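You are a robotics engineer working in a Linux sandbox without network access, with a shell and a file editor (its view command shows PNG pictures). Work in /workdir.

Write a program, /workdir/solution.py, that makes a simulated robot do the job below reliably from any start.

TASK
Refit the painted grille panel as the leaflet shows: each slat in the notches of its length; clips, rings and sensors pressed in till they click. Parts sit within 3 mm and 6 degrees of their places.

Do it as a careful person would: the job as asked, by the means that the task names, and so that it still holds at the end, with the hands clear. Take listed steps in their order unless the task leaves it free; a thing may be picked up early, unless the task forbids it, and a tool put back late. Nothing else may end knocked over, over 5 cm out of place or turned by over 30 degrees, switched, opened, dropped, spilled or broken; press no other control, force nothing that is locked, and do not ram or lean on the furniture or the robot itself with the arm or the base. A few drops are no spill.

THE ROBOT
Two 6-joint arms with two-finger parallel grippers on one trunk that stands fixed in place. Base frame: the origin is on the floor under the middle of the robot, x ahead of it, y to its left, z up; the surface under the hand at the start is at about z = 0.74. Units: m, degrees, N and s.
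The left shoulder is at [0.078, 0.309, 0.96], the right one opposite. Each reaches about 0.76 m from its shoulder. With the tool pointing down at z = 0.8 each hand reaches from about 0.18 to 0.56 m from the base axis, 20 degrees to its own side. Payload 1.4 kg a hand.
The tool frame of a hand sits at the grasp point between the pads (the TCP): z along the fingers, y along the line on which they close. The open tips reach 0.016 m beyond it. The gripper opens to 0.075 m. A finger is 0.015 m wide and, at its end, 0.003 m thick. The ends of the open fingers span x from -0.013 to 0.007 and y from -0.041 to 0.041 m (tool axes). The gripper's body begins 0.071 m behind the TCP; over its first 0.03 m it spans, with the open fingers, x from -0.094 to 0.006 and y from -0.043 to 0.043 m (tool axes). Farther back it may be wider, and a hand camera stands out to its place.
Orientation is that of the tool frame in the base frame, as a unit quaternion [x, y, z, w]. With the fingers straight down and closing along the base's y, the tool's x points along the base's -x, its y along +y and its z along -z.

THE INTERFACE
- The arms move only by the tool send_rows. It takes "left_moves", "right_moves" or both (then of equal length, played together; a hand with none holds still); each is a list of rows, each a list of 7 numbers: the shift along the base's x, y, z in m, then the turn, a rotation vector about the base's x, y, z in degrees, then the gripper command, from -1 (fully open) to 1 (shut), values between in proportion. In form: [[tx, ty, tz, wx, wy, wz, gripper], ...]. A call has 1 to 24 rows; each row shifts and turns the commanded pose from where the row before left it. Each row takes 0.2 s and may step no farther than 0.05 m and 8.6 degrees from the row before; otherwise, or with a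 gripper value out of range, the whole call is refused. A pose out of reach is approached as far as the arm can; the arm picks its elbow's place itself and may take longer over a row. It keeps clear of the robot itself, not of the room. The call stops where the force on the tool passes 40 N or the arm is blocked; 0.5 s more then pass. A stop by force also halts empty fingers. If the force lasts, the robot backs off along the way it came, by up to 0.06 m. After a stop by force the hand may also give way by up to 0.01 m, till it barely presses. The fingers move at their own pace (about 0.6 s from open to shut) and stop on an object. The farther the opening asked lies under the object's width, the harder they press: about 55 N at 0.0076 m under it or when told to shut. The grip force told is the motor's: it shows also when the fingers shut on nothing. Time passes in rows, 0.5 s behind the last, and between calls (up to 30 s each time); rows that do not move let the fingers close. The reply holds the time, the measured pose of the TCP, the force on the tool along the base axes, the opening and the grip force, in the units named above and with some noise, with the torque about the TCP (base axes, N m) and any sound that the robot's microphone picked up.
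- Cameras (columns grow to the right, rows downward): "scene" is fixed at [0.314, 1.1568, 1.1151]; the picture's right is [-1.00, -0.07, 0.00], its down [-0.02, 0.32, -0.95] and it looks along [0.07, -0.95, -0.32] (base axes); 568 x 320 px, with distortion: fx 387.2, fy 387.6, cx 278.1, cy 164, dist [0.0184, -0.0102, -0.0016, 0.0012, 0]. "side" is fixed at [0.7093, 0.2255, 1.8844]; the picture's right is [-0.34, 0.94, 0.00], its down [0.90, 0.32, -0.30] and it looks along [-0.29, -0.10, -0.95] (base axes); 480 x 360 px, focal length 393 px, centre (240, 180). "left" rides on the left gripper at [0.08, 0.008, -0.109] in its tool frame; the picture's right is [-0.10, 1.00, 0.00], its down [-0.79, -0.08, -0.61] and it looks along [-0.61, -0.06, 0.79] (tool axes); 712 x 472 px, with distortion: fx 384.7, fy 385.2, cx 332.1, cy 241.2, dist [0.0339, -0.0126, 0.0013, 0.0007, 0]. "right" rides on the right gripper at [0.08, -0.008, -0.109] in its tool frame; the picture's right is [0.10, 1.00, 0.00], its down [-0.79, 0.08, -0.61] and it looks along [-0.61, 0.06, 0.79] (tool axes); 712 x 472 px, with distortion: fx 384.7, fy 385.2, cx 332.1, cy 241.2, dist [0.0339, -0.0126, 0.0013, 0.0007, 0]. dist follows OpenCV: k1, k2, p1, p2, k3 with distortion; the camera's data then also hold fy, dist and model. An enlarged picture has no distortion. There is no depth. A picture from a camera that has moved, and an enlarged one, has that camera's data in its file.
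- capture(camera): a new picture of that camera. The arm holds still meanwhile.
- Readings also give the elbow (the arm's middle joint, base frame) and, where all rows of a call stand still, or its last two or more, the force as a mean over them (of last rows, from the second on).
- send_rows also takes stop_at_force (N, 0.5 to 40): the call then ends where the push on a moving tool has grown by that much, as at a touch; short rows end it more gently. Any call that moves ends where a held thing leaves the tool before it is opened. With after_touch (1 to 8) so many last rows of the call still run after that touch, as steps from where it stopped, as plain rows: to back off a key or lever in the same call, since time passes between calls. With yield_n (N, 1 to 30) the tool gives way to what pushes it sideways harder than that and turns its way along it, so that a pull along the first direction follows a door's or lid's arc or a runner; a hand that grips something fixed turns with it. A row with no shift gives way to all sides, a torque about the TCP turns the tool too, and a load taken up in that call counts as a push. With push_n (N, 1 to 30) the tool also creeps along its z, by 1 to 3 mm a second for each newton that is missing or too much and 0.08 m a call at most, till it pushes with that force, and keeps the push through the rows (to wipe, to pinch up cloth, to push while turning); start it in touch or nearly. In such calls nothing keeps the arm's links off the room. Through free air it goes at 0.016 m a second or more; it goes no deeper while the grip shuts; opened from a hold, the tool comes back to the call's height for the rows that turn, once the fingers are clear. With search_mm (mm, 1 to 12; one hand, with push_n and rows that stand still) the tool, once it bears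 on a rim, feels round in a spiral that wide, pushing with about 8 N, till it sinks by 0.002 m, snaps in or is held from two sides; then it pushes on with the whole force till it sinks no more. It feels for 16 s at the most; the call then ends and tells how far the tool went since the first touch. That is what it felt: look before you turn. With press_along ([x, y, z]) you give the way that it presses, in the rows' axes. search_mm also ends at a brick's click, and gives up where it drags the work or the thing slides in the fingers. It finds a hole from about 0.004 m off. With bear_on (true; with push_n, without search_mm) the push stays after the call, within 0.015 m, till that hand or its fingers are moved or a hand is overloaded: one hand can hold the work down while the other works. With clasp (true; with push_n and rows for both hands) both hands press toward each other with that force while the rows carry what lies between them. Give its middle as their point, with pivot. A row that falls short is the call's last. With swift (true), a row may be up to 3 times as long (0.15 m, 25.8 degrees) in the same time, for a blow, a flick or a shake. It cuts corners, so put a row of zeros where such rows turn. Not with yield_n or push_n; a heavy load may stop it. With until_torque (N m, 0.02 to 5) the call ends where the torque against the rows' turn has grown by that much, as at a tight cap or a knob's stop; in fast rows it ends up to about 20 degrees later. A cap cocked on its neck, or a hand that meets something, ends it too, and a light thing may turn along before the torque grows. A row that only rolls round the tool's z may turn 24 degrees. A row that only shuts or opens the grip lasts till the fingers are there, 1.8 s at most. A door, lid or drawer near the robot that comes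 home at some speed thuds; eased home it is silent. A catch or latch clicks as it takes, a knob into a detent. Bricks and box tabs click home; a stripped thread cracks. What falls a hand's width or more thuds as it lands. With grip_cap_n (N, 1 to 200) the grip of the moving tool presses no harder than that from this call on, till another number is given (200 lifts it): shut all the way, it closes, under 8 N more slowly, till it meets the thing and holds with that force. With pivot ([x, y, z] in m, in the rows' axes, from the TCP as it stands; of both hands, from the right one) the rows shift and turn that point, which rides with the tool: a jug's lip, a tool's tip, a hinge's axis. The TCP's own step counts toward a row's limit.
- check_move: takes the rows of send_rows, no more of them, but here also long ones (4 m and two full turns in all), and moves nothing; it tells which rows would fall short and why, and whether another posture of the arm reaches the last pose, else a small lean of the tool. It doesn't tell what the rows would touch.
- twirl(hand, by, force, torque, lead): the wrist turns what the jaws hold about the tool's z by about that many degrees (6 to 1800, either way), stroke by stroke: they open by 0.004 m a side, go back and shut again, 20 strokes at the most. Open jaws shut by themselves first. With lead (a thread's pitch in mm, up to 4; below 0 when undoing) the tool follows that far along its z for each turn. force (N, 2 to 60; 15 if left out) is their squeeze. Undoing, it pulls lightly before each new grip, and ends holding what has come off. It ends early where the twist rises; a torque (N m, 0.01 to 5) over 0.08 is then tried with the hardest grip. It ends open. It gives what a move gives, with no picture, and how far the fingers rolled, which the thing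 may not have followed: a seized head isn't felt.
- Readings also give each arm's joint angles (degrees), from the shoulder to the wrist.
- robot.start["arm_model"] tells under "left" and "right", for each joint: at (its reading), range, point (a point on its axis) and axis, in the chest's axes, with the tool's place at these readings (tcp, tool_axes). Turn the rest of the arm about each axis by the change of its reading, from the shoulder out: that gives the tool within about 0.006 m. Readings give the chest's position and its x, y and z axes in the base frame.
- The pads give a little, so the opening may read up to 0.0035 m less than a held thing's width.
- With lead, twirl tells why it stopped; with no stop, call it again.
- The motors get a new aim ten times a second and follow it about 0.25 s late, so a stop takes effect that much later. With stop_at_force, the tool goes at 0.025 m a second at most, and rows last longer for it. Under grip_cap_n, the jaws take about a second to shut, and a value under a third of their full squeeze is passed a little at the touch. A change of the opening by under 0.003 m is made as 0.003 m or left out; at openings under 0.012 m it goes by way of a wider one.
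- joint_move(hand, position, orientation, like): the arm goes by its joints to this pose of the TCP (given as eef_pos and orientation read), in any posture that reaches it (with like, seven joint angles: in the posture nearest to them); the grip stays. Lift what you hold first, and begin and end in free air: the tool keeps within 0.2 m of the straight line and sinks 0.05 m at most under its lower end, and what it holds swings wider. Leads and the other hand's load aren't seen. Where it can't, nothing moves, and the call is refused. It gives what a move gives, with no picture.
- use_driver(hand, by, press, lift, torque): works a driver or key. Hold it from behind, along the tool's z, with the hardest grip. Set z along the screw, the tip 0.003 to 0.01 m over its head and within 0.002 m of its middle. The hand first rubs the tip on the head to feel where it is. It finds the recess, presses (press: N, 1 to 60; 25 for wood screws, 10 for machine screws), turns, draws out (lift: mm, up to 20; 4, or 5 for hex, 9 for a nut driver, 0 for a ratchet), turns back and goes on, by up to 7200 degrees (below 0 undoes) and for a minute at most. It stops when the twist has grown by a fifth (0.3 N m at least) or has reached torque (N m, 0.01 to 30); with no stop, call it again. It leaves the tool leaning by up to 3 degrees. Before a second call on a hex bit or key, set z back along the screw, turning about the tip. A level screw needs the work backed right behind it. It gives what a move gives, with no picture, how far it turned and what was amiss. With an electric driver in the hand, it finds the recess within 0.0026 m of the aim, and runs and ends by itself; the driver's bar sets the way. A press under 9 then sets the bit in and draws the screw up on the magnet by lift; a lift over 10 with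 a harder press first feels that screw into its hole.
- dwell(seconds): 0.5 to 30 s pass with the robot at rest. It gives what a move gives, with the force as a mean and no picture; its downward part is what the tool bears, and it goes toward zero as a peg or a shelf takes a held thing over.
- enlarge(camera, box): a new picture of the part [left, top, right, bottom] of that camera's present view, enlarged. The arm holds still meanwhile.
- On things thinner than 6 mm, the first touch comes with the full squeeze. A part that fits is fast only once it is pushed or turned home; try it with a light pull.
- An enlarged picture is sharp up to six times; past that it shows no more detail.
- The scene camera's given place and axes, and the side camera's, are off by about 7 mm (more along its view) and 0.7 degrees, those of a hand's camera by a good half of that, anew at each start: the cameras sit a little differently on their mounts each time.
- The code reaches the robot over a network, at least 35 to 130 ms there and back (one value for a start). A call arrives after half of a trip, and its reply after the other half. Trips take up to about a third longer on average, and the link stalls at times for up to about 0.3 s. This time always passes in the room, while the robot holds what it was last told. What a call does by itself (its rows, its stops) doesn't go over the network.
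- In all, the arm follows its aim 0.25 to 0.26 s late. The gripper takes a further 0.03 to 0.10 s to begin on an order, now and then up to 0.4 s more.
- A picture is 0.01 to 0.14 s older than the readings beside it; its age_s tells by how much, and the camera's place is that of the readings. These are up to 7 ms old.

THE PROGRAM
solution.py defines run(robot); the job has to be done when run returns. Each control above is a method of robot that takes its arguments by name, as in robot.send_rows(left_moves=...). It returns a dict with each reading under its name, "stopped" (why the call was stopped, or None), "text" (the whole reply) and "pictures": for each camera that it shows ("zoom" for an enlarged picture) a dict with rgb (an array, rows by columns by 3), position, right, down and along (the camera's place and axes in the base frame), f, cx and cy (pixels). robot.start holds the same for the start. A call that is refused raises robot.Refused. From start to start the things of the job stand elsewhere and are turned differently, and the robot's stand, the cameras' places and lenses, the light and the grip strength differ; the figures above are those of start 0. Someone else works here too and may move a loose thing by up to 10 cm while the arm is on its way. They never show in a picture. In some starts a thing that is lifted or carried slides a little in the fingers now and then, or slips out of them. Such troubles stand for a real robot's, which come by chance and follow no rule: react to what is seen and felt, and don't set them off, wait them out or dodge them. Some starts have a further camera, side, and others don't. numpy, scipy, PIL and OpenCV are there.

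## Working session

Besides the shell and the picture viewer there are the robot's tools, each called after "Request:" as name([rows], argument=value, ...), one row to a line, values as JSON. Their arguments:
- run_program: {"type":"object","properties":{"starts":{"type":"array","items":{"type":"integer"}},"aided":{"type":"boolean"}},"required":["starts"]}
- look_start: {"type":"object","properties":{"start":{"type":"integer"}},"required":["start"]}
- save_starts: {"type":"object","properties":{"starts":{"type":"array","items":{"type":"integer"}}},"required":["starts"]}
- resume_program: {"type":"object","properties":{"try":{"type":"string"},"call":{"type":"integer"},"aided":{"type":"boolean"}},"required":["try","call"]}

Start 0 reads:
time: 0.0
left_eef_pos: [0.2805, 0.4386, 0.9691]
left_orientation: [-0.002, 1.0, 0.004, 0.001]
left_contact_force: [0.6, -0.2, -0.3]
left_torque: [0.02, 0.01, 0.02]
left_gripper_width: 0.0751
left_grip_force: 0.1
left_joint angles: [-27.4, 5.5, 0.0, 101.3, 72.9, 90.5, -27.2]
left_elbow: [0.1001, 0.3209, 1.2231]
right_eef_pos: [0.2991, -0.1493, 0.9686]
right_orientation: [-0.002, 1.0, 0.0, 0.002]
right_contact_force: [0.4, 0.4, 0.0]
right_torque: [0.01, -0.01, -0.03]
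right_gripper_width: 0.0751
right_grip_force: 0.1
right_joint angles: [28.1, 10.5, 0.0, 95.6, 73.7, 90.1, 27.9]
right_elbow: [0.1199, -0.2681, 1.22]
chest position: [0.0001, 0.0, 0.96]
chest axes: [[1.0, 0.0, 0.0], [0.0, 1.0, 0.0], [0.0, 0.0, 1.0]]
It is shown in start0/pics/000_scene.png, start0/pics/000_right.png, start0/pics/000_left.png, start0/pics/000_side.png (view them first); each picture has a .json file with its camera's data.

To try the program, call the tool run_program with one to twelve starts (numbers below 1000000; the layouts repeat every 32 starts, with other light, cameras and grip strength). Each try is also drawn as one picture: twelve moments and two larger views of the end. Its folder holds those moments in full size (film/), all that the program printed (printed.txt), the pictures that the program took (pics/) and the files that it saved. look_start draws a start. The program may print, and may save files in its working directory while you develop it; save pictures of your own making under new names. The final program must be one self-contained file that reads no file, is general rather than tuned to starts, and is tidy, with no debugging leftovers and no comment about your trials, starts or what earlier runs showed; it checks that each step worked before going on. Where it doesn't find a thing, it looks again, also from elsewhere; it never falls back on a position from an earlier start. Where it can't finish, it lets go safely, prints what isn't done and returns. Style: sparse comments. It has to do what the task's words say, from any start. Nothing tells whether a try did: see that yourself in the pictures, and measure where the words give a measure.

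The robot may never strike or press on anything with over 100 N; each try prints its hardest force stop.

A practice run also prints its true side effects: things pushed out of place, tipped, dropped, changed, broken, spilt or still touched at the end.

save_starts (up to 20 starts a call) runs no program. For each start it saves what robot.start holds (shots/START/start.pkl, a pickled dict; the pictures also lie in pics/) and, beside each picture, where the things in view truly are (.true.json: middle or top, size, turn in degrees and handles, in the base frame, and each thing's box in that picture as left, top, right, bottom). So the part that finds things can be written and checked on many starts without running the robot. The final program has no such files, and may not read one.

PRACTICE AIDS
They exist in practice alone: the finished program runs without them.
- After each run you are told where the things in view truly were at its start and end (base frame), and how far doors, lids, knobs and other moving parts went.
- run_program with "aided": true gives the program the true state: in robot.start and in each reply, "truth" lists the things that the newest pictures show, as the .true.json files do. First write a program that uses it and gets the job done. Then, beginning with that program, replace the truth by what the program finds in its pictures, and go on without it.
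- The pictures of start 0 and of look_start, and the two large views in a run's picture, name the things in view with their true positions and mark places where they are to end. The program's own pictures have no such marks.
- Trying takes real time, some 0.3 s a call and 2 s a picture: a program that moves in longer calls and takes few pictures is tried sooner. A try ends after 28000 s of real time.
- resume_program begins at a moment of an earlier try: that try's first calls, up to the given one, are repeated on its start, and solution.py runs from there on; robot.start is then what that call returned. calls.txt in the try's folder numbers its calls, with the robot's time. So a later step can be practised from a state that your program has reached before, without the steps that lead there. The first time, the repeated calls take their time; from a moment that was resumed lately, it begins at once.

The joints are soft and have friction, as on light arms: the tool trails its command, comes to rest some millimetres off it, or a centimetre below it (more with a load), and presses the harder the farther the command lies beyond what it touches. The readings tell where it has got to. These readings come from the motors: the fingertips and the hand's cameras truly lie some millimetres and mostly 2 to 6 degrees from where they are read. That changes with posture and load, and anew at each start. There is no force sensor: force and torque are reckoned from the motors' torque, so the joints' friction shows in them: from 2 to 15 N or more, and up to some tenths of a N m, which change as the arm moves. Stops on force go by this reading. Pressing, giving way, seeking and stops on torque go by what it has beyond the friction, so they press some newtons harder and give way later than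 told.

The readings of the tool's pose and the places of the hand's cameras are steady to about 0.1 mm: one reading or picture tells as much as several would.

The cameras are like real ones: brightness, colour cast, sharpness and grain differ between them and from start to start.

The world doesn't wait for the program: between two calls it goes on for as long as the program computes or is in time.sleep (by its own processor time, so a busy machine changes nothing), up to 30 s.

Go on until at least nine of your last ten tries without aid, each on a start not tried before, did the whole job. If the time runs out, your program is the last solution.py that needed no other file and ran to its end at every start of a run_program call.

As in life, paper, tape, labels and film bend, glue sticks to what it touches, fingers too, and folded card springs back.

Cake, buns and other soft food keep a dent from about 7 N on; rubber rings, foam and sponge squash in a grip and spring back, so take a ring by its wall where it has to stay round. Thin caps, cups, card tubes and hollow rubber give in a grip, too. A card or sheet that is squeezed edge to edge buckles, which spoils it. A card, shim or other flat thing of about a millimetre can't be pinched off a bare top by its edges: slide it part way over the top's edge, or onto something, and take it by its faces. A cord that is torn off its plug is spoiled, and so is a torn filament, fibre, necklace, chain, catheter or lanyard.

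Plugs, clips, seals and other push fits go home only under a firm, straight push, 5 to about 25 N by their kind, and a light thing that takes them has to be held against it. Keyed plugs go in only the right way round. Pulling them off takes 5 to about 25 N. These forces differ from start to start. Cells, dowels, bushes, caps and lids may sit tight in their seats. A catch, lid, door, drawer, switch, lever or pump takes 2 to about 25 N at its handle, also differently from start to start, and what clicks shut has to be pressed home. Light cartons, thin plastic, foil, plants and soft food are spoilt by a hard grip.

```bash
cd /workdir; ls -laR . | head -60; nproc; free -g; python3 -c "import numpy, scipy, cv2, PIL; print(numpy.__version__, scipy.__version__, cv2.__version__, PIL.__version__)"
```

```text
.:
total 16
drwxr-xr-x  4 agent agent 4096 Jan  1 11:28 .
drwxr-xr-x 22 root  root  4096 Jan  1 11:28 ..
drwxr-xr-x  2 agent agent 4096 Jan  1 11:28 pics
drwxr-xr-x  3 agent agent 4096 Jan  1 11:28 start0

./pics:
total 8
drwxr-xr-x 2 agent agent 4096 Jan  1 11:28 .
drwxr-xr-x 4 agent agent 4096 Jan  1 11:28 ..

./start0:
total 12
drwxr-xr-x 3 agent agent 4096 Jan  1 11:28 .
drwxr-xr-x 4 agent agent 4096 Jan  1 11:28 ..
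drwxr-xr-x 2 agent agent 4096 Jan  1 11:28 pics

./start0/pics:
total 1504
drwxr-xr-x 2 agent agent   4096 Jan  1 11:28 .
drwxr-xr-x 3 agent agent   4096 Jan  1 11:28 ..
-rw-r--r-- 1 agent agent    275 Jan  1  1970 000_left.json
-rw-r--r-- 1 agent agent 411965 Jan  1  1970 000_left.png
-rw-r--r-- 1 agent agent    276 Jan  1  1970 000_right.json
-rw-r--r-- 1 agent agent 492878 Jan  1  1970 000_right.png
-rw-r--r-- 1 agent agent    275 Jan  1  1970 000_scene.json
-rw-r--r-- 1 agent agent 296931 Jan  1  1970 000_scene.png
-rw-r--r-- 1 agent agent    196 Jan  1  1970 000_side.json
-rw-r--r-- 1 agent agent 304673 Jan  1  1970 000_side.png
2
               total        used        free      shared  buff/cache   available
Mem:               3           0           3           0           0           3
Swap:              0           0           0
2.3.5 1.16.1 4.12.0 12.3.0
```

View /workdir/start0/pics/000_scene.png

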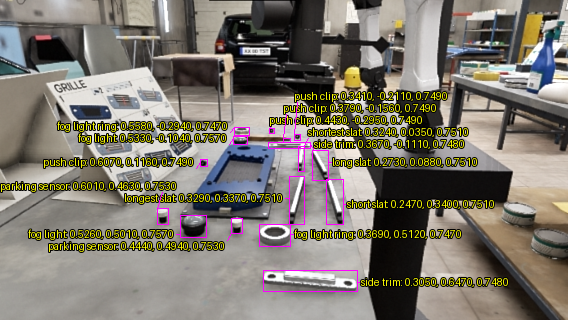

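View /workdir/start0/pics/000_right.png

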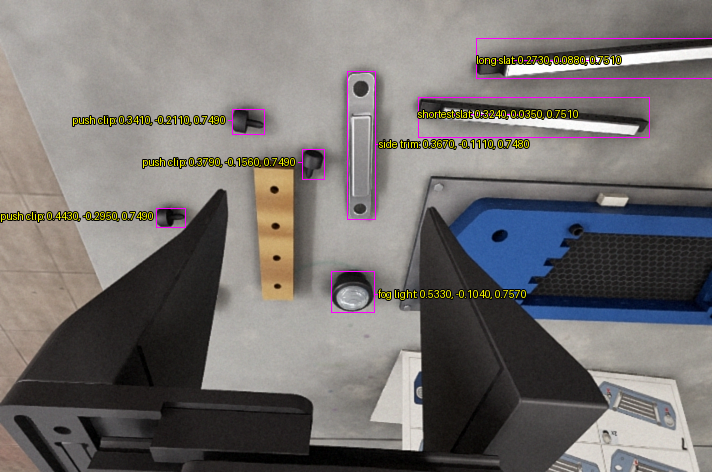

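View /workdir/start0/pics/000_left.png

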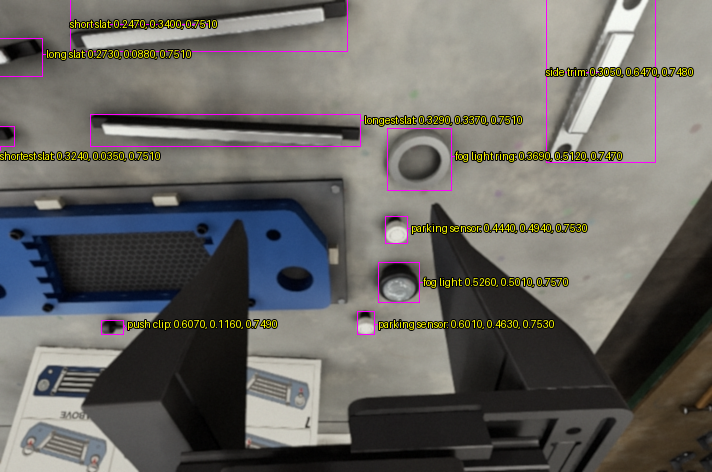

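View /workdir/start0/pics/000_side.png

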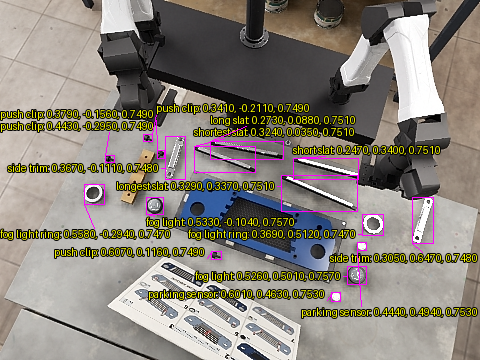

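Request:
save_starts(starts=[0,1,2,3,4,5,6,7,8,9,10,11,12,13,14,15])

```text
shots/0: start.pkl, pics/000_scene.true.json, pics/000_right.true.json, pics/000_left.true.json, pics/000_side.true.json
shots/1: start.pkl, pics/000_scene.true.json, pics/000_right.true.json, pics/000_left.true.json, pics/000_side.true.json
shots/2: start.pkl, pics/000_scene.true.json, pics/000_right.true.json, pics/000_left.true.json, pics/000_side.true.json
shots/3: start.pkl, pics/000_scene.true.json, pics/000_right.true.json, pics/000_left.true.json, pics/000_side.true.json
shots/4: start.pkl, pics/000_scene.true.json, pics/000_right.true.json, pics/000_left.true.json, pics/000_side.true.json
shots/5: start.pkl, pics/000_scene.true.json, pics/000_right.true.json, pics/000_left.true.json, pics/000_side.true.json
shots/6: start.pkl, pics/000_scene.true.json, pics/000_right.true.json, pics/000_left.true.json, pics/000_side.true.json
shots/7: start.pkl, pics/000_scene.true.json, pics/000_right.true.json, pics/000_left.true.json, pics/000_side.true.json
shots/8: start.pkl, pics/000_scene.true.json, pics/000_right.true.json, pics/000_left.true.json, pics/000_side.true.json
shots/9: start.pkl, pics/000_scene.true.json, pics/000_right.true.json, pics/000_left.true.json, pics/000_side.true.json
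shots/10: start.pkl, pics/000_scene.true.json, pics/000_right.true.json, pics/000_left.true.json, pics/000_side.true.json
shots/11: start.pkl, pics/000_scene.true.json, pics/000_right.true.json, pics/000_left.true.json, pics/000_side.true.json
shots/12: start.pkl, pics/000_scene.true.json, pics/000_right.true.json, pics/000_left.true.json, pics/000_side.true.json
shots/13: start.pkl, pics/000_scene.true.json, pics/000_right.true.json, pics/000_left.true.json, pics/000_side.true.json
shots/14: start.pkl, pics/000_scene.true.json, pics/000_right.true.json, pics/000_left.true.json, pics/000_side.true.json
shots/15: start.pkl, pics/000_scene.true.json, pics/000_right.true.json, pics/000_left.true.json, pics/000_side.true.json
```

```bash
cd /workdir; for f in start0/pics/*.json; do echo $f; cat $f; echo; done; ls -R shots | head -40
```

```text
start0/pics/000_left.json
{"position": [0.2003, 0.4454, 1.077], "right": [0.0925, 0.9956, 0.0086], "down": [0.7872, -0.0784, 0.6117], "along": [0.6098, -0.0498, -0.791], "f": 384.7, "cx": 332.1, "cy": 241.2, "fy": 385.2, "dist": [0.0339, -0.0126, 0.0013, 0.0007, 0], "model": "radial", "age_s": 0.029}
start0/pics/000_right.json
{"position": [0.2188, -0.156, 1.078], "right": [-0.1018, 0.9948, -0.0012], "down": [0.7853, 0.0811, 0.6138], "along": [0.6107, 0.0616, -0.7894], "f": 384.7, "cx": 332.1, "cy": 241.2, "fy": 385.2, "dist": [0.0339, -0.0126, 0.0013, 0.0007, 0], "model": "radial", "age_s": 0.035}
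start0/pics/000_scene.json
{"position": [0.314, 1.1568, 1.1151], "right": [-0.9975, -0.0707, 0.0], "down": [-0.0224, 0.3164, -0.9484], "along": [0.067, -0.946, -0.3172], "f": 387.2, "cx": 278.1, "cy": 164.0, "fy": 387.6, "dist": [0.0184, -0.0102, -0.0016, 0.0012, 0], "model": "radial", "age_s": 0.026}
start0/pics/000_side.json
{"position": [0.7093, 0.2255, 1.8844], "right": [-0.339, 0.9408, 0.0], "down": [0.896, 0.3228, -0.3049], "along": [-0.2869, -0.1034, -0.9524], "f": 393.3, "cx": 240.0, "cy": 180.0, "age_s": 0.056}
shots:
0
1
10
11
12
13
14
15
2
3
4
5
6
7
8
9

shots/0:
pics
start.pkl

shots/0/pics:
000_left.json
000_left.png
000_left.true.json
000_right.json
000_right.png
000_right.true.json
000_scene.json
000_scene.png
000_scene.true.json
000_side.json
000_side.png
000_side.true.json

shots/1:
pics
start.pkl
```

```bash
cd /workdir; cat shots/0/pics/000_side.true.json; echo; python3 -c "
import pickle
d=pickle.load(open('shots/0/start.pkl','rb'))
for k,v in d.items():
    if k=='pictures':
        for c,p in v.items(): print(c,{a:(b.shape if a=='rgb' else b) for a,b in p.items()})
    else: print(k,':',v)
"
```

```text
{"time_s": 0.0, "things": [{"name": "shortest slat", "centre": [0.324, 0.035, 0.751], "size": [0.2, 0.01, 0.022], "yaw": -92.0, "tilt": 0, "foot_top_z": [0.74, 0.762], "box": [194, 146, 255, 172]}, {"name": "short slat", "centre": [0.247, 0.34, 0.751], "size": [0.214, 0.01, 0.022], "yaw": -87.0, "tilt": 0, "foot_top_z": [0.74, 0.762], "box": [293, 158, 358, 179]}, {"name": "long slat", "centre": [0.273, 0.088, 0.751], "size": [0.226, 0.01, 0.022], "yaw": -82.0, "tilt": 0, "foot_top_z": [0.74, 0.762], "box": [210, 141, 283, 159]}, {"name": "longest slat", "centre": [0.329, 0.337, 0.751], "size": [0.24, 0.01, 0.022], "yaw": -95.0, "tilt": 0, "foot_top_z":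 [0.74, 0.762], "box": [281, 175, 357, 211]}, {"name": "side trim", "centre": [0.305, 0.647, 0.748], "size": [0.022, 0.142, 0.016], "yaw": -94.0, "tilt": 0, "foot_top_z": [0.74, 0.756], "box": [412, 197, 433, 243]}, {"name": "fog light", "centre": [0.526, 0.501, 0.757], "size": [0.048, 0.048, 0.034], "yaw": 80.0, "tilt": 0, "foot_top_z": [0.74, 0.774], "box": [347, 266, 366, 284]}, {"name": "side trim", "centre": [0.367, -0.111, 0.748], "size": [0.022, 0.142, 0.016], "yaw": -84.0, "tilt": 0, "foot_top_z": [0.74, 0.756], "box": [165, 136, 185, 179]}, {"name": "fog light", "centre": [0.533, -0.104, 0.757], "size": [0.048, 0.048, 0.034], "yaw": 120.0, "tilt": 0, "foot_top_z": [0.74, 0.774], "box": [146, 197, 163, 214]}, {"name": "fog light ring", "centre": [0.369, 0.512, 0.747], "size": [0.058, 0.058, 0.014], "yaw": 160.0, "tilt": 0, "foot_top_z": [0.74, 0.754], "box": [362, 214, 383, 235]}, {"name": "fog light ring", "centre": [0.558, -0.294, 0.747], "size": [0.058, 0.058, 0.014], "yaw": -130.0, "tilt": 0, "foot_top_z": [0.74, 0.754], "box": [84, 184, 104, 204]}, {"name": "parking sensor", "centre": [0.444, 0.494, 0.753], "size": [0.022, 0.022, 0.026], "yaw": 25.0, "tilt": 0, "foot_top_z": [0.74, 0.766], "box": [357, 242, 366, 250]}, {"name": "parking sensor", "centre": [0.601, 0.463, 0.753], "size": [0.022, 0.022, 0.026], "yaw": 101.0, "tilt": 0, "foot_top_z": [0.74, 0.766], "box": [331, 292, 340, 301]}, {"name": "push clip", "centre": [0.443, -0.295, 0.749], "size": [0.019, 0.019, 0.025], "yaw": 96.0, "tilt": 90, "foot_top_z": [0.74, 0.759], "box": [105, 155, 114, 162]}, {"name": "push clip", "centre": [0.607, 0.116, 0.749], "size": [0.019, 0.019, 0.025], "yaw": 87.0, "tilt": 90, "foot_top_z": [0.74, 0.759], "box": [211, 251, 221, 259]}, {"name": "push clip", "centre": [0.379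, -0.156, 0.749], "size": [0.019, 0.019, 0.025], "yaw": -11.0, "tilt": 90, "foot_top_z": [0.74, 0.759], "box": [157, 150, 164, 158]}, {"name": "push clip", "centre": [0.341, -0.211, 0.749], "size": [0.019, 0.019, 0.025], "yaw": 81.0, "tilt": 90, "foot_top_z": [0.74, 0.759], "box": [143, 134, 152, 141]}]}
stopped : None
text : time: 0.0
left_eef_pos: [0.2805, 0.4386, 0.9691]
left_orientation: [-0.002, 1.0, 0.004, 0.001]
left_contact_force: [0.6, -0.2, -0.3]
left_torque: [0.02, 0.01, 0.02]
left_gripper_width: 0.0751
left_grip_force: 0.1
left_joint angles: [-27.4, 5.5, 0.0, 101.3, 72.9, 90.5, -27.2]
left_elbow: [0.1001, 0.3209, 1.2231]
right_eef_pos: [0.2991, -0.1493, 0.9686]
right_orientation: [-0.002, 1.0, 0.0, 0.002]
right_contact_force: [0.4, 0.4, 0.0]
right_torque: [0.01, -0.01, -0.03]
right_gripper_width: 0.0751
right_grip_force: 0.1
right_joint angles: [28.1, 10.5, 0.0, 95.6, 73.7, 90.1, 27.9]
right_elbow: [0.1199, -0.2681, 1.22]
chest position: [0.0001, 0.0, 0.96]
chest axes: [[1.0, 0.0, 0.0], [0.0, 1.0, 0.0], [0.0, 0.0, 1.0]]
time : 0.0
left_eef_pos : [0.2805, 0.4386, 0.9691]
left_orientation : [-0.002, 1.0, 0.004, 0.001]
left_contact_force : [0.6, -0.2, -0.3]
left_torque : [0.02, 0.01, 0.02]
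left_gripper_width : 0.0751
left_grip_force : 0.1
left_joint angles : [-27.4, 5.5, 0.0, 101.3, 72.9, 90.5, -27.2]
left_elbow : [0.1001, 0.3209, 1.2231]
right_eef_pos : [0.2991, -0.1493, 0.9686]
right_orientation : [-0.002, 1.0, 0.0, 0.002]
right_contact_force : [0.4, 0.4, 0.0]
right_torque : [0.01, -0.01, -0.03]
right_gripper_width : 0.0751
right_grip_force : 0.1
right_joint angles : [28.1, 10.5, 0.0, 95.6, 73.7, 90.1, 27.9]
right_elbow : [0.1199, -0.2681, 1.22]
chest position : [0.0001, 0.0, 0.96]
chest axes : [[1.0, 0.0, 0.0], [0.0, 1.0, 0.0], [0.0, 0.0, 1.0]]
scene {'position': array([0.314 , 1.1568, 1.1151]), 'right': array([-0.9975, -0.0707,  0.    ]), 'down': array([-0.0224,  0.3164, -0.9484]), 'along': array([ 0.067 , -0.946 , -0.3172]), 'f': 387.2, 'cx': 278.1, 'cy': 164.0, 'fy': 387.6, 'dist': array([ 0.0184, -0.0102, -0.0016,  0.0012,  0.    ]), 'model': 'radial', 'age_s': 0.026, 'rgb': (320, 568, 3)}
right {'position': array([ 0.2188, -0.156 ,  1.078 ]), 'right': array([-0.1018,  0.9948, -0.0012]), 'down': array([0.7853, 0.0811, 0.6138]), 'along': array([ 0.6107,  0.0616, -0.7894]), 'f': 384.7, 'cx': 332.1, 'cy': 241.2, 'fy': 385.2, 'dist': array([ 0.0339, -0.0126,  0.0013,  0.0007,  0.    ]), 'model': 'radial', 'age_s': 0.035, 'rgb': (472, 712, 3)}
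left {'position': array([0.2003, 0.4454, 1.077 ]), 'right': array([0.0925, 0.9956, 0.0086]), 'down': array([ 0.7872, -0.0784,  0.6117]), 'along': array([ 0.6098, -0.0498, -0.791 ]), 'f': 384.7, 'cx': 332.1, 'cy': 241.2, 'fy': 385.2, 'dist': array([ 0.0339, -0.0126,  0.0013,  0.0007,  0.    ]), 'model': 'radial', 'age_s': 0.029, 'rgb': (472, 712, 3)}
side {'position': array([0.7093, 0.2255, 1.8844]), 'right': array([-0.339 ,  0.9408,  0.    ]), 'down': array([ 0.896 ,  0.3228, -0.3049]), 'along': array([-0.2869, -0.1034, -0.9524]), 'f': 393.3, 'cx': 240.0, 'cy': 180.0, 'age_s': 0.056, 'rgb': (360, 480, 3)}
arm_model : {'left': {'at': [-27.44, 5.54, 0.0, 101.28, 72.89, 90.45, -27.23], 'range': [[-148.0, 173.0], [-88.0, 118.0], [0.0, 0.0], [2.0, 175.0], [-88.0, 88.0], [2.0, 178.0], [-118.0, 118.0]], 'point': [[0.06, 0.3, -0.0409], [0.0778, 0.3092, 0.0], [0.0778, 0.3092, 0.0], [0.1004, 0.3209, 0.2628], [0.3239, 0.437, 0.2493], [0.3593, 0.4554, 0.1755], [0.3243, 0.4375, 0.14]], 'axis': [[0.0, 0.0, -1.0], [-0.4608, 0.8875, 0.0], [0.0, 0.0, 0.0], [-0.4608, 0.8875, 0.0], [-0.4608, 0.8875, 0.0], [0.8875, 0.4607, 0.0052], [-0.001, -0.0094, 1.0]], 'slides': [False, False, False, False, False, False, False], 'tcp': [0.2804, 0.4386, 0.009], 'tool_axes': [[-1.0, -0.0037, -0.001], [-0.0037, 1.0, 0.0094], [0.001, 0.0094, -1.0]]}, 'right': {'at': [28.08, 10.52, 0.0, 95.63, 73.7, 90.09, 27.89], 'range': [[-148.0, 173.0], [-88.0, 118.0], [0.0, 0.0], [2.0, 175.0], [-88.0, 88.0], [2.0, 178.0], [-118.0, 118.0]], 'point': [[0.06, -0.3, -0.0409], [0.0776, -0.2906, 0.0], [0.0776, -0.2906, 0.0], [0.1202, -0.2679, 0.2596], [0.3425, -0.1492, 0.249], [0.3775, -0.1306, 0.1752], [0.3428, -0.1492, 0.1397]], 'axis': [[0.0, 0.0, 1.0], [-0.4707, 0.8823, 0.0], [0.0, 0.0, 0.0], [-0.4707, 0.8823, 0.0], [-0.4707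, 0.8823, 0.0], [-0.8823, -0.4707, -0.0026], [0.003, -0.0001, -1.0]], 'slides': [False, False, False, False, False, False, False], 'tcp': [0.2992, -0.1493, 0.0086], 'tool_axes': [[-1.0, -0.0033, -0.003], [-0.0033, 1.0, -0.0001], [0.003, -0.0001, -1.0]]}}
```

View /workdir/shots/0/pics/000_side.png

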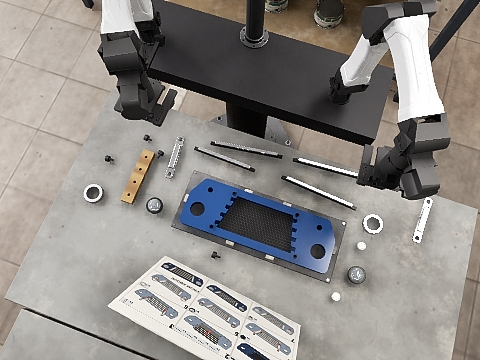

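```bash
cd /workdir; cat > solution.py <<'E'
def run(robot):
    for cam, box in [("side",[100,250,310,360]),("scene",[30,50,200,210]),("side",[165,165,350,290]),("side",[165,170,255,250]),("side",[265,195,350,280]),
                     ("scene",[190,135,290,225]),("scene",[140,190,300,260]),("scene",[250,255,370,305]),("scene",[280,140,360,230]),("scene",[220,110,330,170]),
                     ("right",[220,60,400,220]),("right",[400,160,620,330]),("right",[410,20,670,150]),("left",[330,110,480,340]),("left",[0,170,180,330]),("left",[170,170,350,330])]:
        r = robot.enlarge(camera=cam, box=box)
        p = r["pictures"]["zoom"]
        print(cam, box, {k:(v.shape if k=='rgb' else v) for k,v in p.items()}, r["time"] if "time" in r else r.keys())
    print(r["text"])
E
```

```text
(no output)
```

Request:
run_program(starts=[0], aided=true)

```text
start 0: the program ran to its end; ended at 2 s after 16 calls; force stops 0; side effects: none; picture: runs/002_start0/film.png
truly, at the start (base frame, m): shortest slat middle [0.324, 0.035, 0.751], turned -92.0 degrees; short slat middle [0.247, 0.34, 0.751], turned -87.0 degrees; long slat middle [0.273, 0.088, 0.751], turned -82.0 degrees; longest slat middle [0.329, 0.337, 0.751], turned -95.0 degrees; side trim middle [0.305, 0.647, 0.748], turned -94.0 degrees; fog light middle [0.526, 0.501, 0.757], turned 80.0 degrees; side trim middle [0.367, -0.111, 0.748], turned -84.0 degrees; fog light middle [0.533, -0.104, 0.757], turned 120.0 degrees; fog light ring middle [0.369, 0.512, 0.747], turned 160.0 degrees; fog light ring middle [0.558, -0.294, 0.747], turned -130.0 degrees; parking sensor middle [0.444, 0.494, 0.753], turned 25.0 degrees; parking sensor middle [0.601, 0.463, 0.753], turned 101.0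 degrees; push clip middle [0.443, -0.295, 0.749], turned 96.0 degrees; push clip middle [0.607, 0.116, 0.749], turned 87.0 degrees; push clip middle [0.379, -0.156, 0.749], turned -11.0 degrees; push clip middle [0.341, -0.211, 0.749], turned 81.0 degrees
truly, at the end (base frame, m): shortest slat middle [0.324, 0.035, 0.751], turned -92.0 degrees; short slat middle [0.247, 0.34, 0.751], turned -87.0 degrees; long slat middle [0.273, 0.088, 0.751], turned -82.0 degrees; longest slat middle [0.329, 0.337, 0.751], turned -95.0 degrees; side trim middle [0.305, 0.647, 0.748], turned -94.0 degrees; fog light middle [0.526, 0.501, 0.757], turned 80.0 degrees; side trim middle [0.367, -0.111, 0.748], turned -84.0 degrees; fog light middle [0.533, -0.104, 0.757], turned 120.0 degrees; fog light ring middle [0.369, 0.512, 0.747], turned 160.0 degrees; fog light ring middle [0.558, -0.294, 0.747], turned -130.0 degrees; parking sensor middle [0.444, 0.494, 0.753], turned 25.0 degrees; parking sensor middle [0.601, 0.463, 0.753], turned 101.0 degrees; push clip middle [0.443, -0.295, 0.749], turned 96.0 degrees; push clip middle [0.607, 0.116, 0.749], turned 87.0 degrees; push clip middle [0.379, -0.156, 0.749], turned -11.0 degrees; push clip middle [0.341, -0.211, 0.749], turned 81.0 degrees
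00.1, 'cy': 283.0, 'age_s': 0.047, 'rgb': (319, 568, 3)} dict_keys(['stopped', 'text', '5.17 times; it has an f, cx and cy of its own', 'truth', 'pictures'])
right [220, 60, 400, 220] {'position': array([ 0.2187, -0.156 ,  1.078 ]), 'right': array([-0.1021,  0.9948, -0.0012]), 'down': array([0.7852, 0.0814, 0.6138]), 'along': array([ 0.6107,  0.0618, -0.7894]), 'f': 1149.5, 'cx': 421.7, 'cy': 537.9, 'age_s': 0.046, 'rgb': (475, 712, 3)} dict_keys(['stopped', 'text', '2.99 times; it has an f, cx and cy of its own', 'truth', 'pictures'])
right [400, 160, 620, 330] {'position': array([ 0.2187, -0.156 ,  1.078 ]), 'right': array([-0.1021,  0.9948, -0.0012]), 'down': array([0.7852, 0.0814, 0.6138]), 'along': array([ 0.6107,  0.0618, -0.7894]), 'f': 1078.5, 'cx': -136.0, 'cy': 226.8, 'age_s': 0.046, 'rgb': (475, 712, 3)} dict_keys(['stopped', 'text', '2.80 times; it has an f, cx and cy of its own', 'truth', 'pictures'])
right [410, 20, 670, 150] {'position': array([ 0.2187, -0.156 ,  1.078 ]), 'right': array([-0.1021,  0.9948, -0.0012]), 'down': array([0.7852, 0.0814, 0.6138]), 'along': array([ 0.6107,  0.0618, -0.7894]), 'f': 1077.8, 'cx': -216.0, 'cy': 669.7, 'age_s': 0.046, 'rgb': (475, 712, 3)} dict_keys(['stopped', 'text', '2.80 times; it has an f, cx and cy of its own', 'truth', 'pictures'])
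left [330, 110, 480, 340] {'position': array([0.2002, 0.4455, 1.077 ]), 'right': array([0.092 , 0.9957, 0.0089]), 'down': array([ 0.7873, -0.0782,  0.6116]), 'along': array([ 0.6097, -0.0493, -0.7911]), 'f': 797.2, 'cx': 205.6, 'cy': 270.8, 'age_s': 0.031, 'rgb': (475, 712, 3)} dict_keys(['stopped', 'text', '2.07 times; it has an f, cx and cy of its own', 'truth', 'pictures'])
left [0, 170, 180, 330] {'position': array([0.2002, 0.4455, 1.077 ]), 'right': array([0.092 , 0.9957, 0.0089]), 'down': array([ 0.7873, -0.0782,  0.6116]), 'along': array([ 0.6097, -0.0493, -0.7911]), 'f': 1149.5, 'cx': 1070.1, 'cy': 211.5, 'age_s': 0.031, 'rgb': (475, 712, 3)} dict_keys(['stopped', 'text', '2.99 times; it has an f, cx and cy of its own', 'truth', 'pictures'])
left [170, 170, 350, 330] {'position': array([0.2002, 0.4455, 1.077 ]), 'right': array([0.092 , 0.9957, 0.0089]), 'down': array([ 0.7873, -0.0782,  0.6116]), 'along': array([ 0.6097, -0.0493, -0.7911]), 'f': 1144.7, 'cx': 569.3, 'cy': 211.3, 'age_s': 0.031, 'rgb': (475, 712, 3)} dict_keys(['stopped', 'text', '2.98 times; it has an f, cx and cy of its own', 'truth', 'pictures'])
2.98 times; it has an f, cx and cy of its own
```

```bash
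cd /workdir; ls -R runs/002_start0 | head -80; cat runs/002_start0/calls.txt
```

```text
runs/002_start0:
calls.txt
film
film.png
pics
printed.txt
solution.py

runs/002_start0/film:
00_0s.png
01_0s.png
02_0s.png
03_0s.png
04_0s.png
05_0s.png
06_2s.png
07_2s.png
08_2s.png
09_2s.png
10_2s.png
11_2s.png

runs/002_start0/pics:
000_left.json
000_left.png
000_right.json
000_right.png
000_scene.json
000_scene.png
000_side.json
000_side.png
001_zoom.json
001_zoom.png
002_zoom.json
002_zoom.png
003_zoom.json
003_zoom.png
004_zoom.json
004_zoom.png
005_zoom.json
005_zoom.png
006_zoom.json
006_zoom.png
007_zoom.json
007_zoom.png
008_zoom.json
008_zoom.png
009_zoom.json
009_zoom.png
010_zoom.json
010_zoom.png
011_zoom.json
011_zoom.png
012_zoom.json
012_zoom.png
013_zoom.json
013_zoom.png
014_zoom.json
014_zoom.png
015_zoom.json
015_zoom.png
016_zoom.json
016_zoom.png
1 0.1 s enlarge
2 0.2 s enlarge
3 0.3 s enlarge
4 0.4 s enlarge
5 0.5 s enlarge
6 0.5 s enlarge
7 0.6 s enlarge
8 0.7 s enlarge
9 0.8 s enlarge
10 0.9 s enlarge
11 1.0 s enlarge
12 1.1 s enlarge
13 1.2 s enlarge
14 1.3 s enlarge
15 1.4 s enlarge
16 1.5 s enlarge
```

View /workdir/runs/002_start0/film.png

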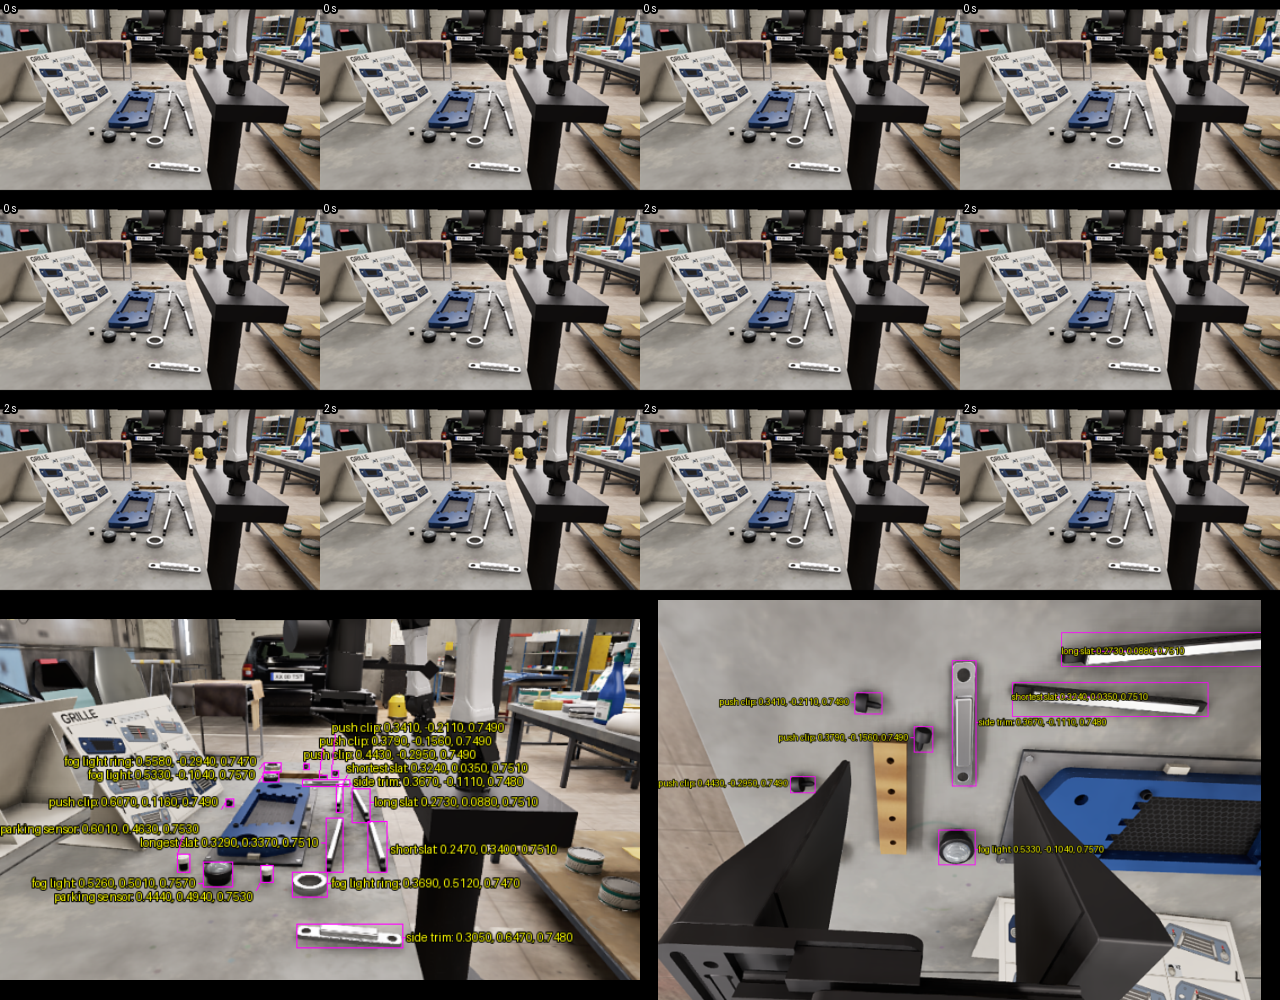

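```bash
cd /workdir; mkdir -p tmp; cat > mont.py <<'E'
import sys, cv2, numpy as np
def mont(files, out, cols=2, w=712, rot=False):
    ims=[]
    for f in files:
        im=cv2.imread(f) if isinstance(f,str) else f
        if rot: im=im[::-1,::-1]
        s=w/im.shape[1]
        im=cv2.resize(im,None,fx=s,fy=s,interpolation=cv2.INTER_CUBIC if s>1 else cv2.INTER_AREA)
        im=np.ascontiguousarray(im[:,:w])
        if im.shape[1]<w: im=np.pad(im,((0,0),(0,w-im.shape[1]),(0,0)))
        if isinstance(f,str): cv2.putText(im,'/'.join(f.split('/')[-3:]).replace('/pics',''),(4,14),0,0.45,(0,255,255),1)
        ims.append(im)
    rows=[]
    for i in range(0,len(ims),cols):
        r=ims[i:i+cols]; h=max(x.shape[0] for x in r)
        r=[np.pad(x,((0,h-x.shape[0]),(0,0),(0,0))) for x in r]
        while len(r)<cols: r.append(np.zeros_like(r[0]))
        rows.append(np.hstack(r))
    cv2.imwrite(out,np.vstack(rows))
if __name__=='__main__':
    out=sys.argv[1]; cols=int(sys.argv[2]); w=int(sys.argv[3])
    mont(sys.argv[4:],out,cols,abs(w),w<0)
E
P=runs/002_start0/pics
python3 mont.py tmp/a.png 1 -1200 $P/001_zoom.png
python3 mont.py tmp/b.png 2 700 $P/002_zoom.png $P/003_zoom.png $P/004_zoom.png $P/005_zoom.png $P/006_zoom.png $P/007_zoom.png
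python3 mont.py tmp/c.png 2 712 $P/011_zoom.png $P/012_zoom.png $P/013_zoom.png $P/014_zoom.png $P/015_zoom.png $P/016_zoom.png
```

```text
(no output)
```

View /workdir/tmp/a.png

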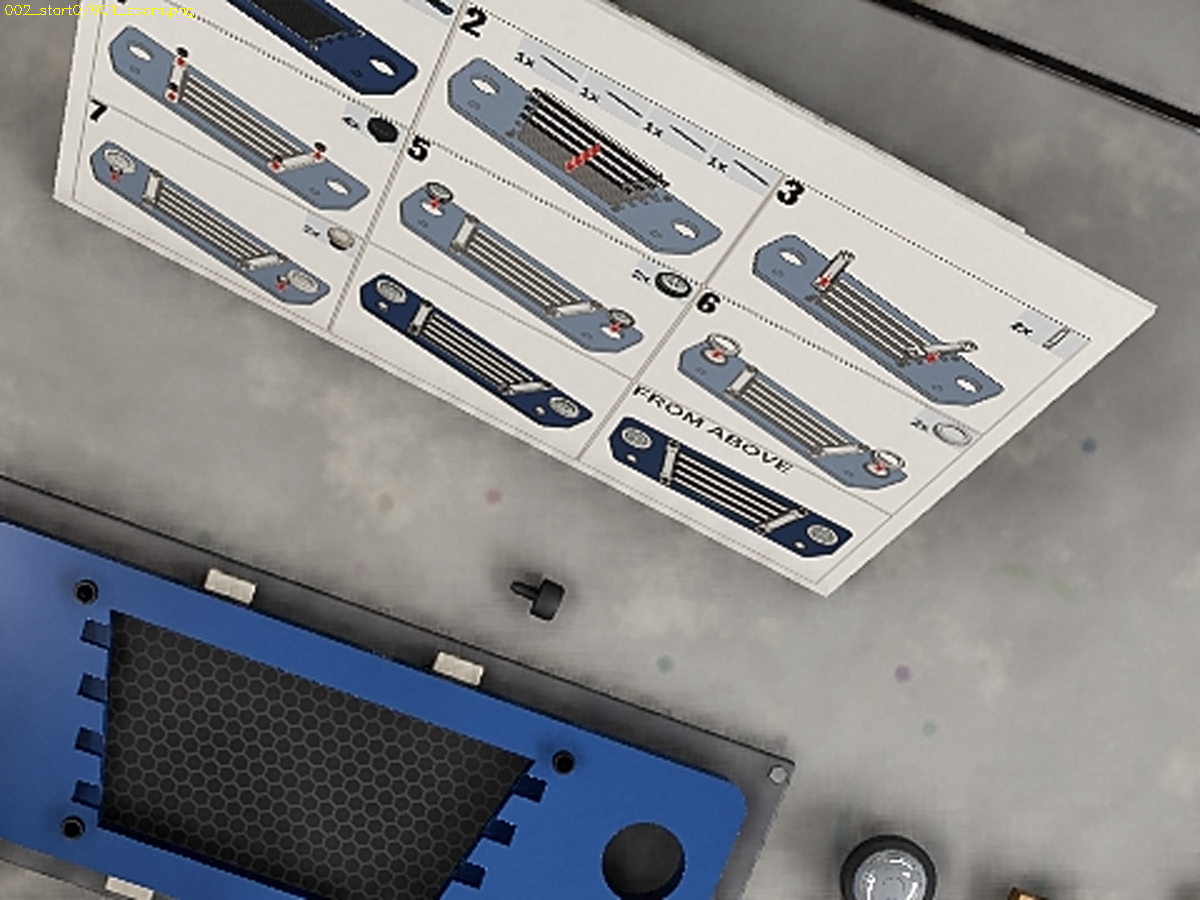

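View /workdir/tmp/b.png

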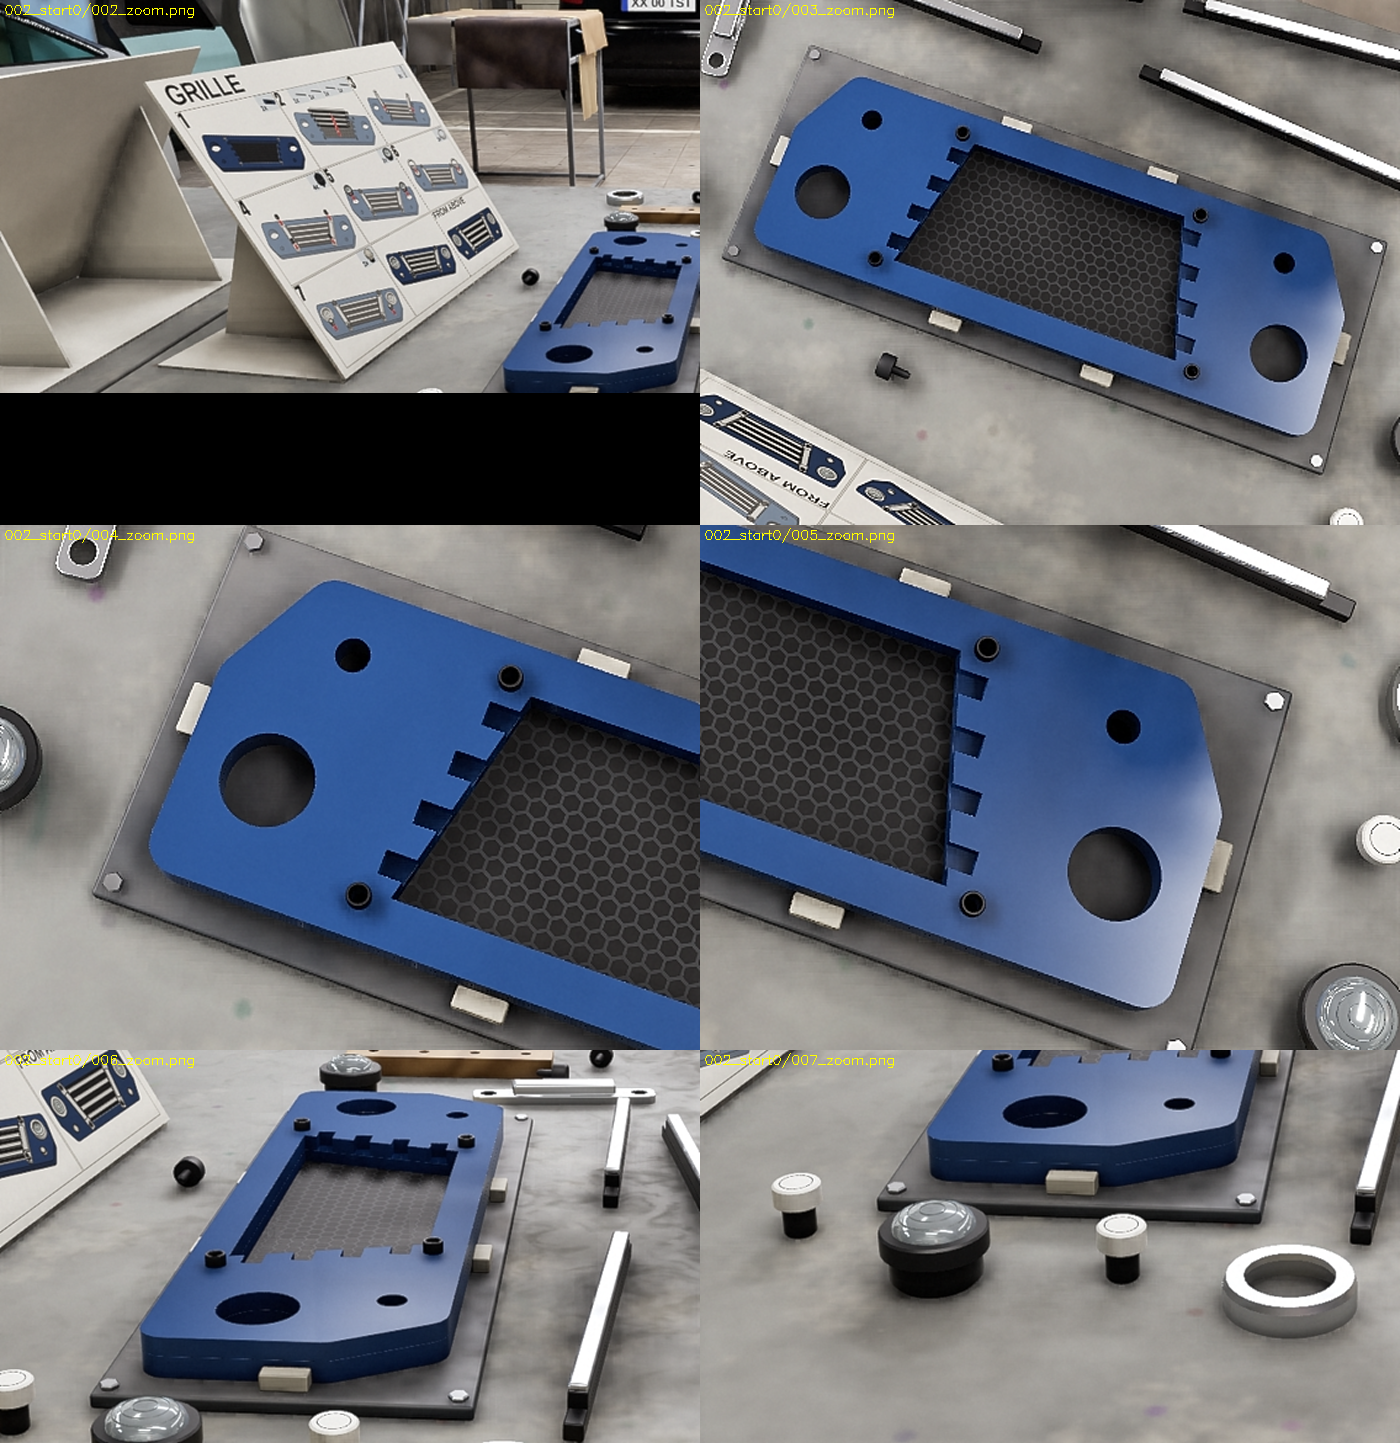

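View /workdir/tmp/c.png

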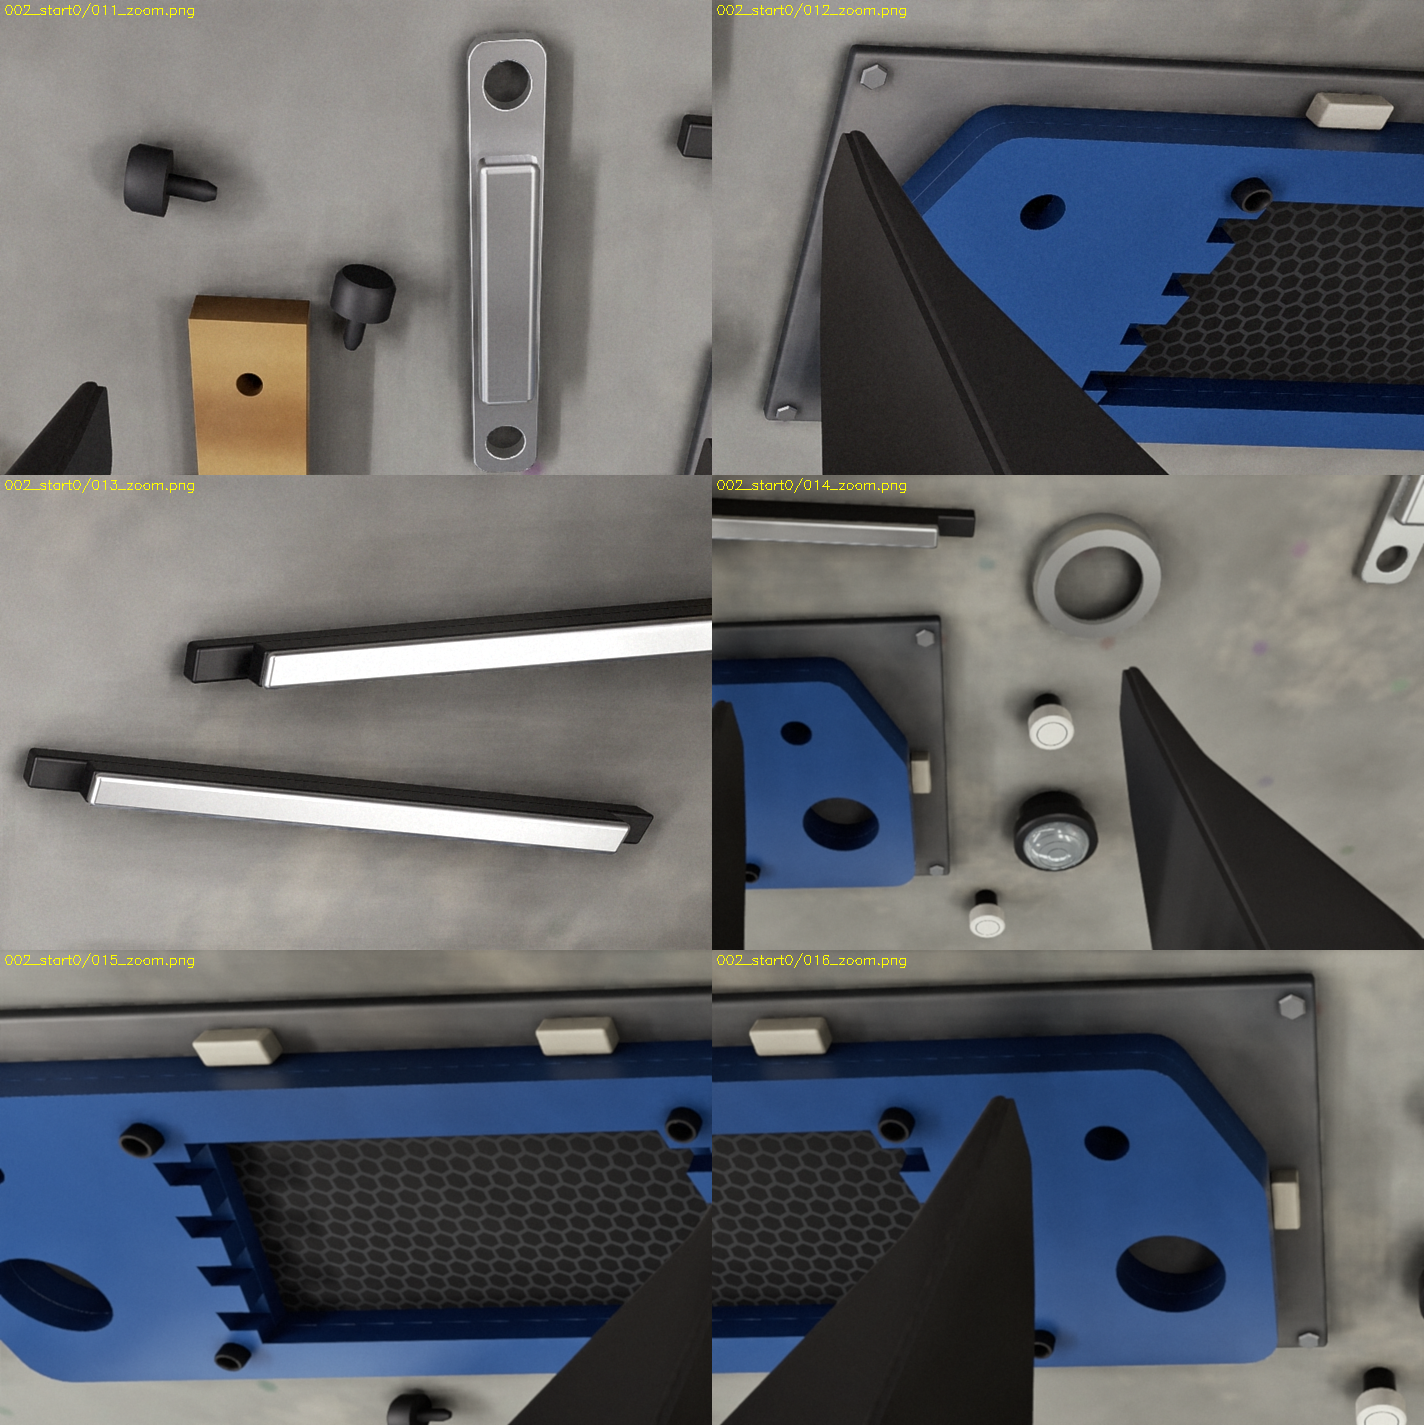

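Request:
save_starts(starts=[32,33,34,35,36,37,38,39])

```text
shots/32: start.pkl, pics/000_scene.true.json, pics/000_right.true.json, pics/000_left.true.json, pics/000_side.true.json
shots/33: start.pkl, pics/000_scene.true.json, pics/000_right.true.json, pics/000_left.true.json, pics/000_side.true.json
shots/34: start.pkl, pics/000_scene.true.json, pics/000_right.true.json, pics/000_left.true.json, pics/000_side.true.json
shots/35: start.pkl, pics/000_scene.true.json, pics/000_right.true.json, pics/000_left.true.json, pics/000_side.true.json
shots/36: start.pkl, pics/000_scene.true.json, pics/000_right.true.json, pics/000_left.true.json, pics/000_side.true.json
shots/37: start.pkl, pics/000_scene.true.json, pics/000_right.true.json, pics/000_left.true.json, pics/000_side.true.json
shots/38: start.pkl, pics/000_scene.true.json, pics/000_right.true.json, pics/000_left.true.json, pics/000_side.true.json
shots/39: start.pkl, pics/000_scene.true.json, pics/000_right.true.json, pics/000_left.true.json, pics/000_side.true.json
```

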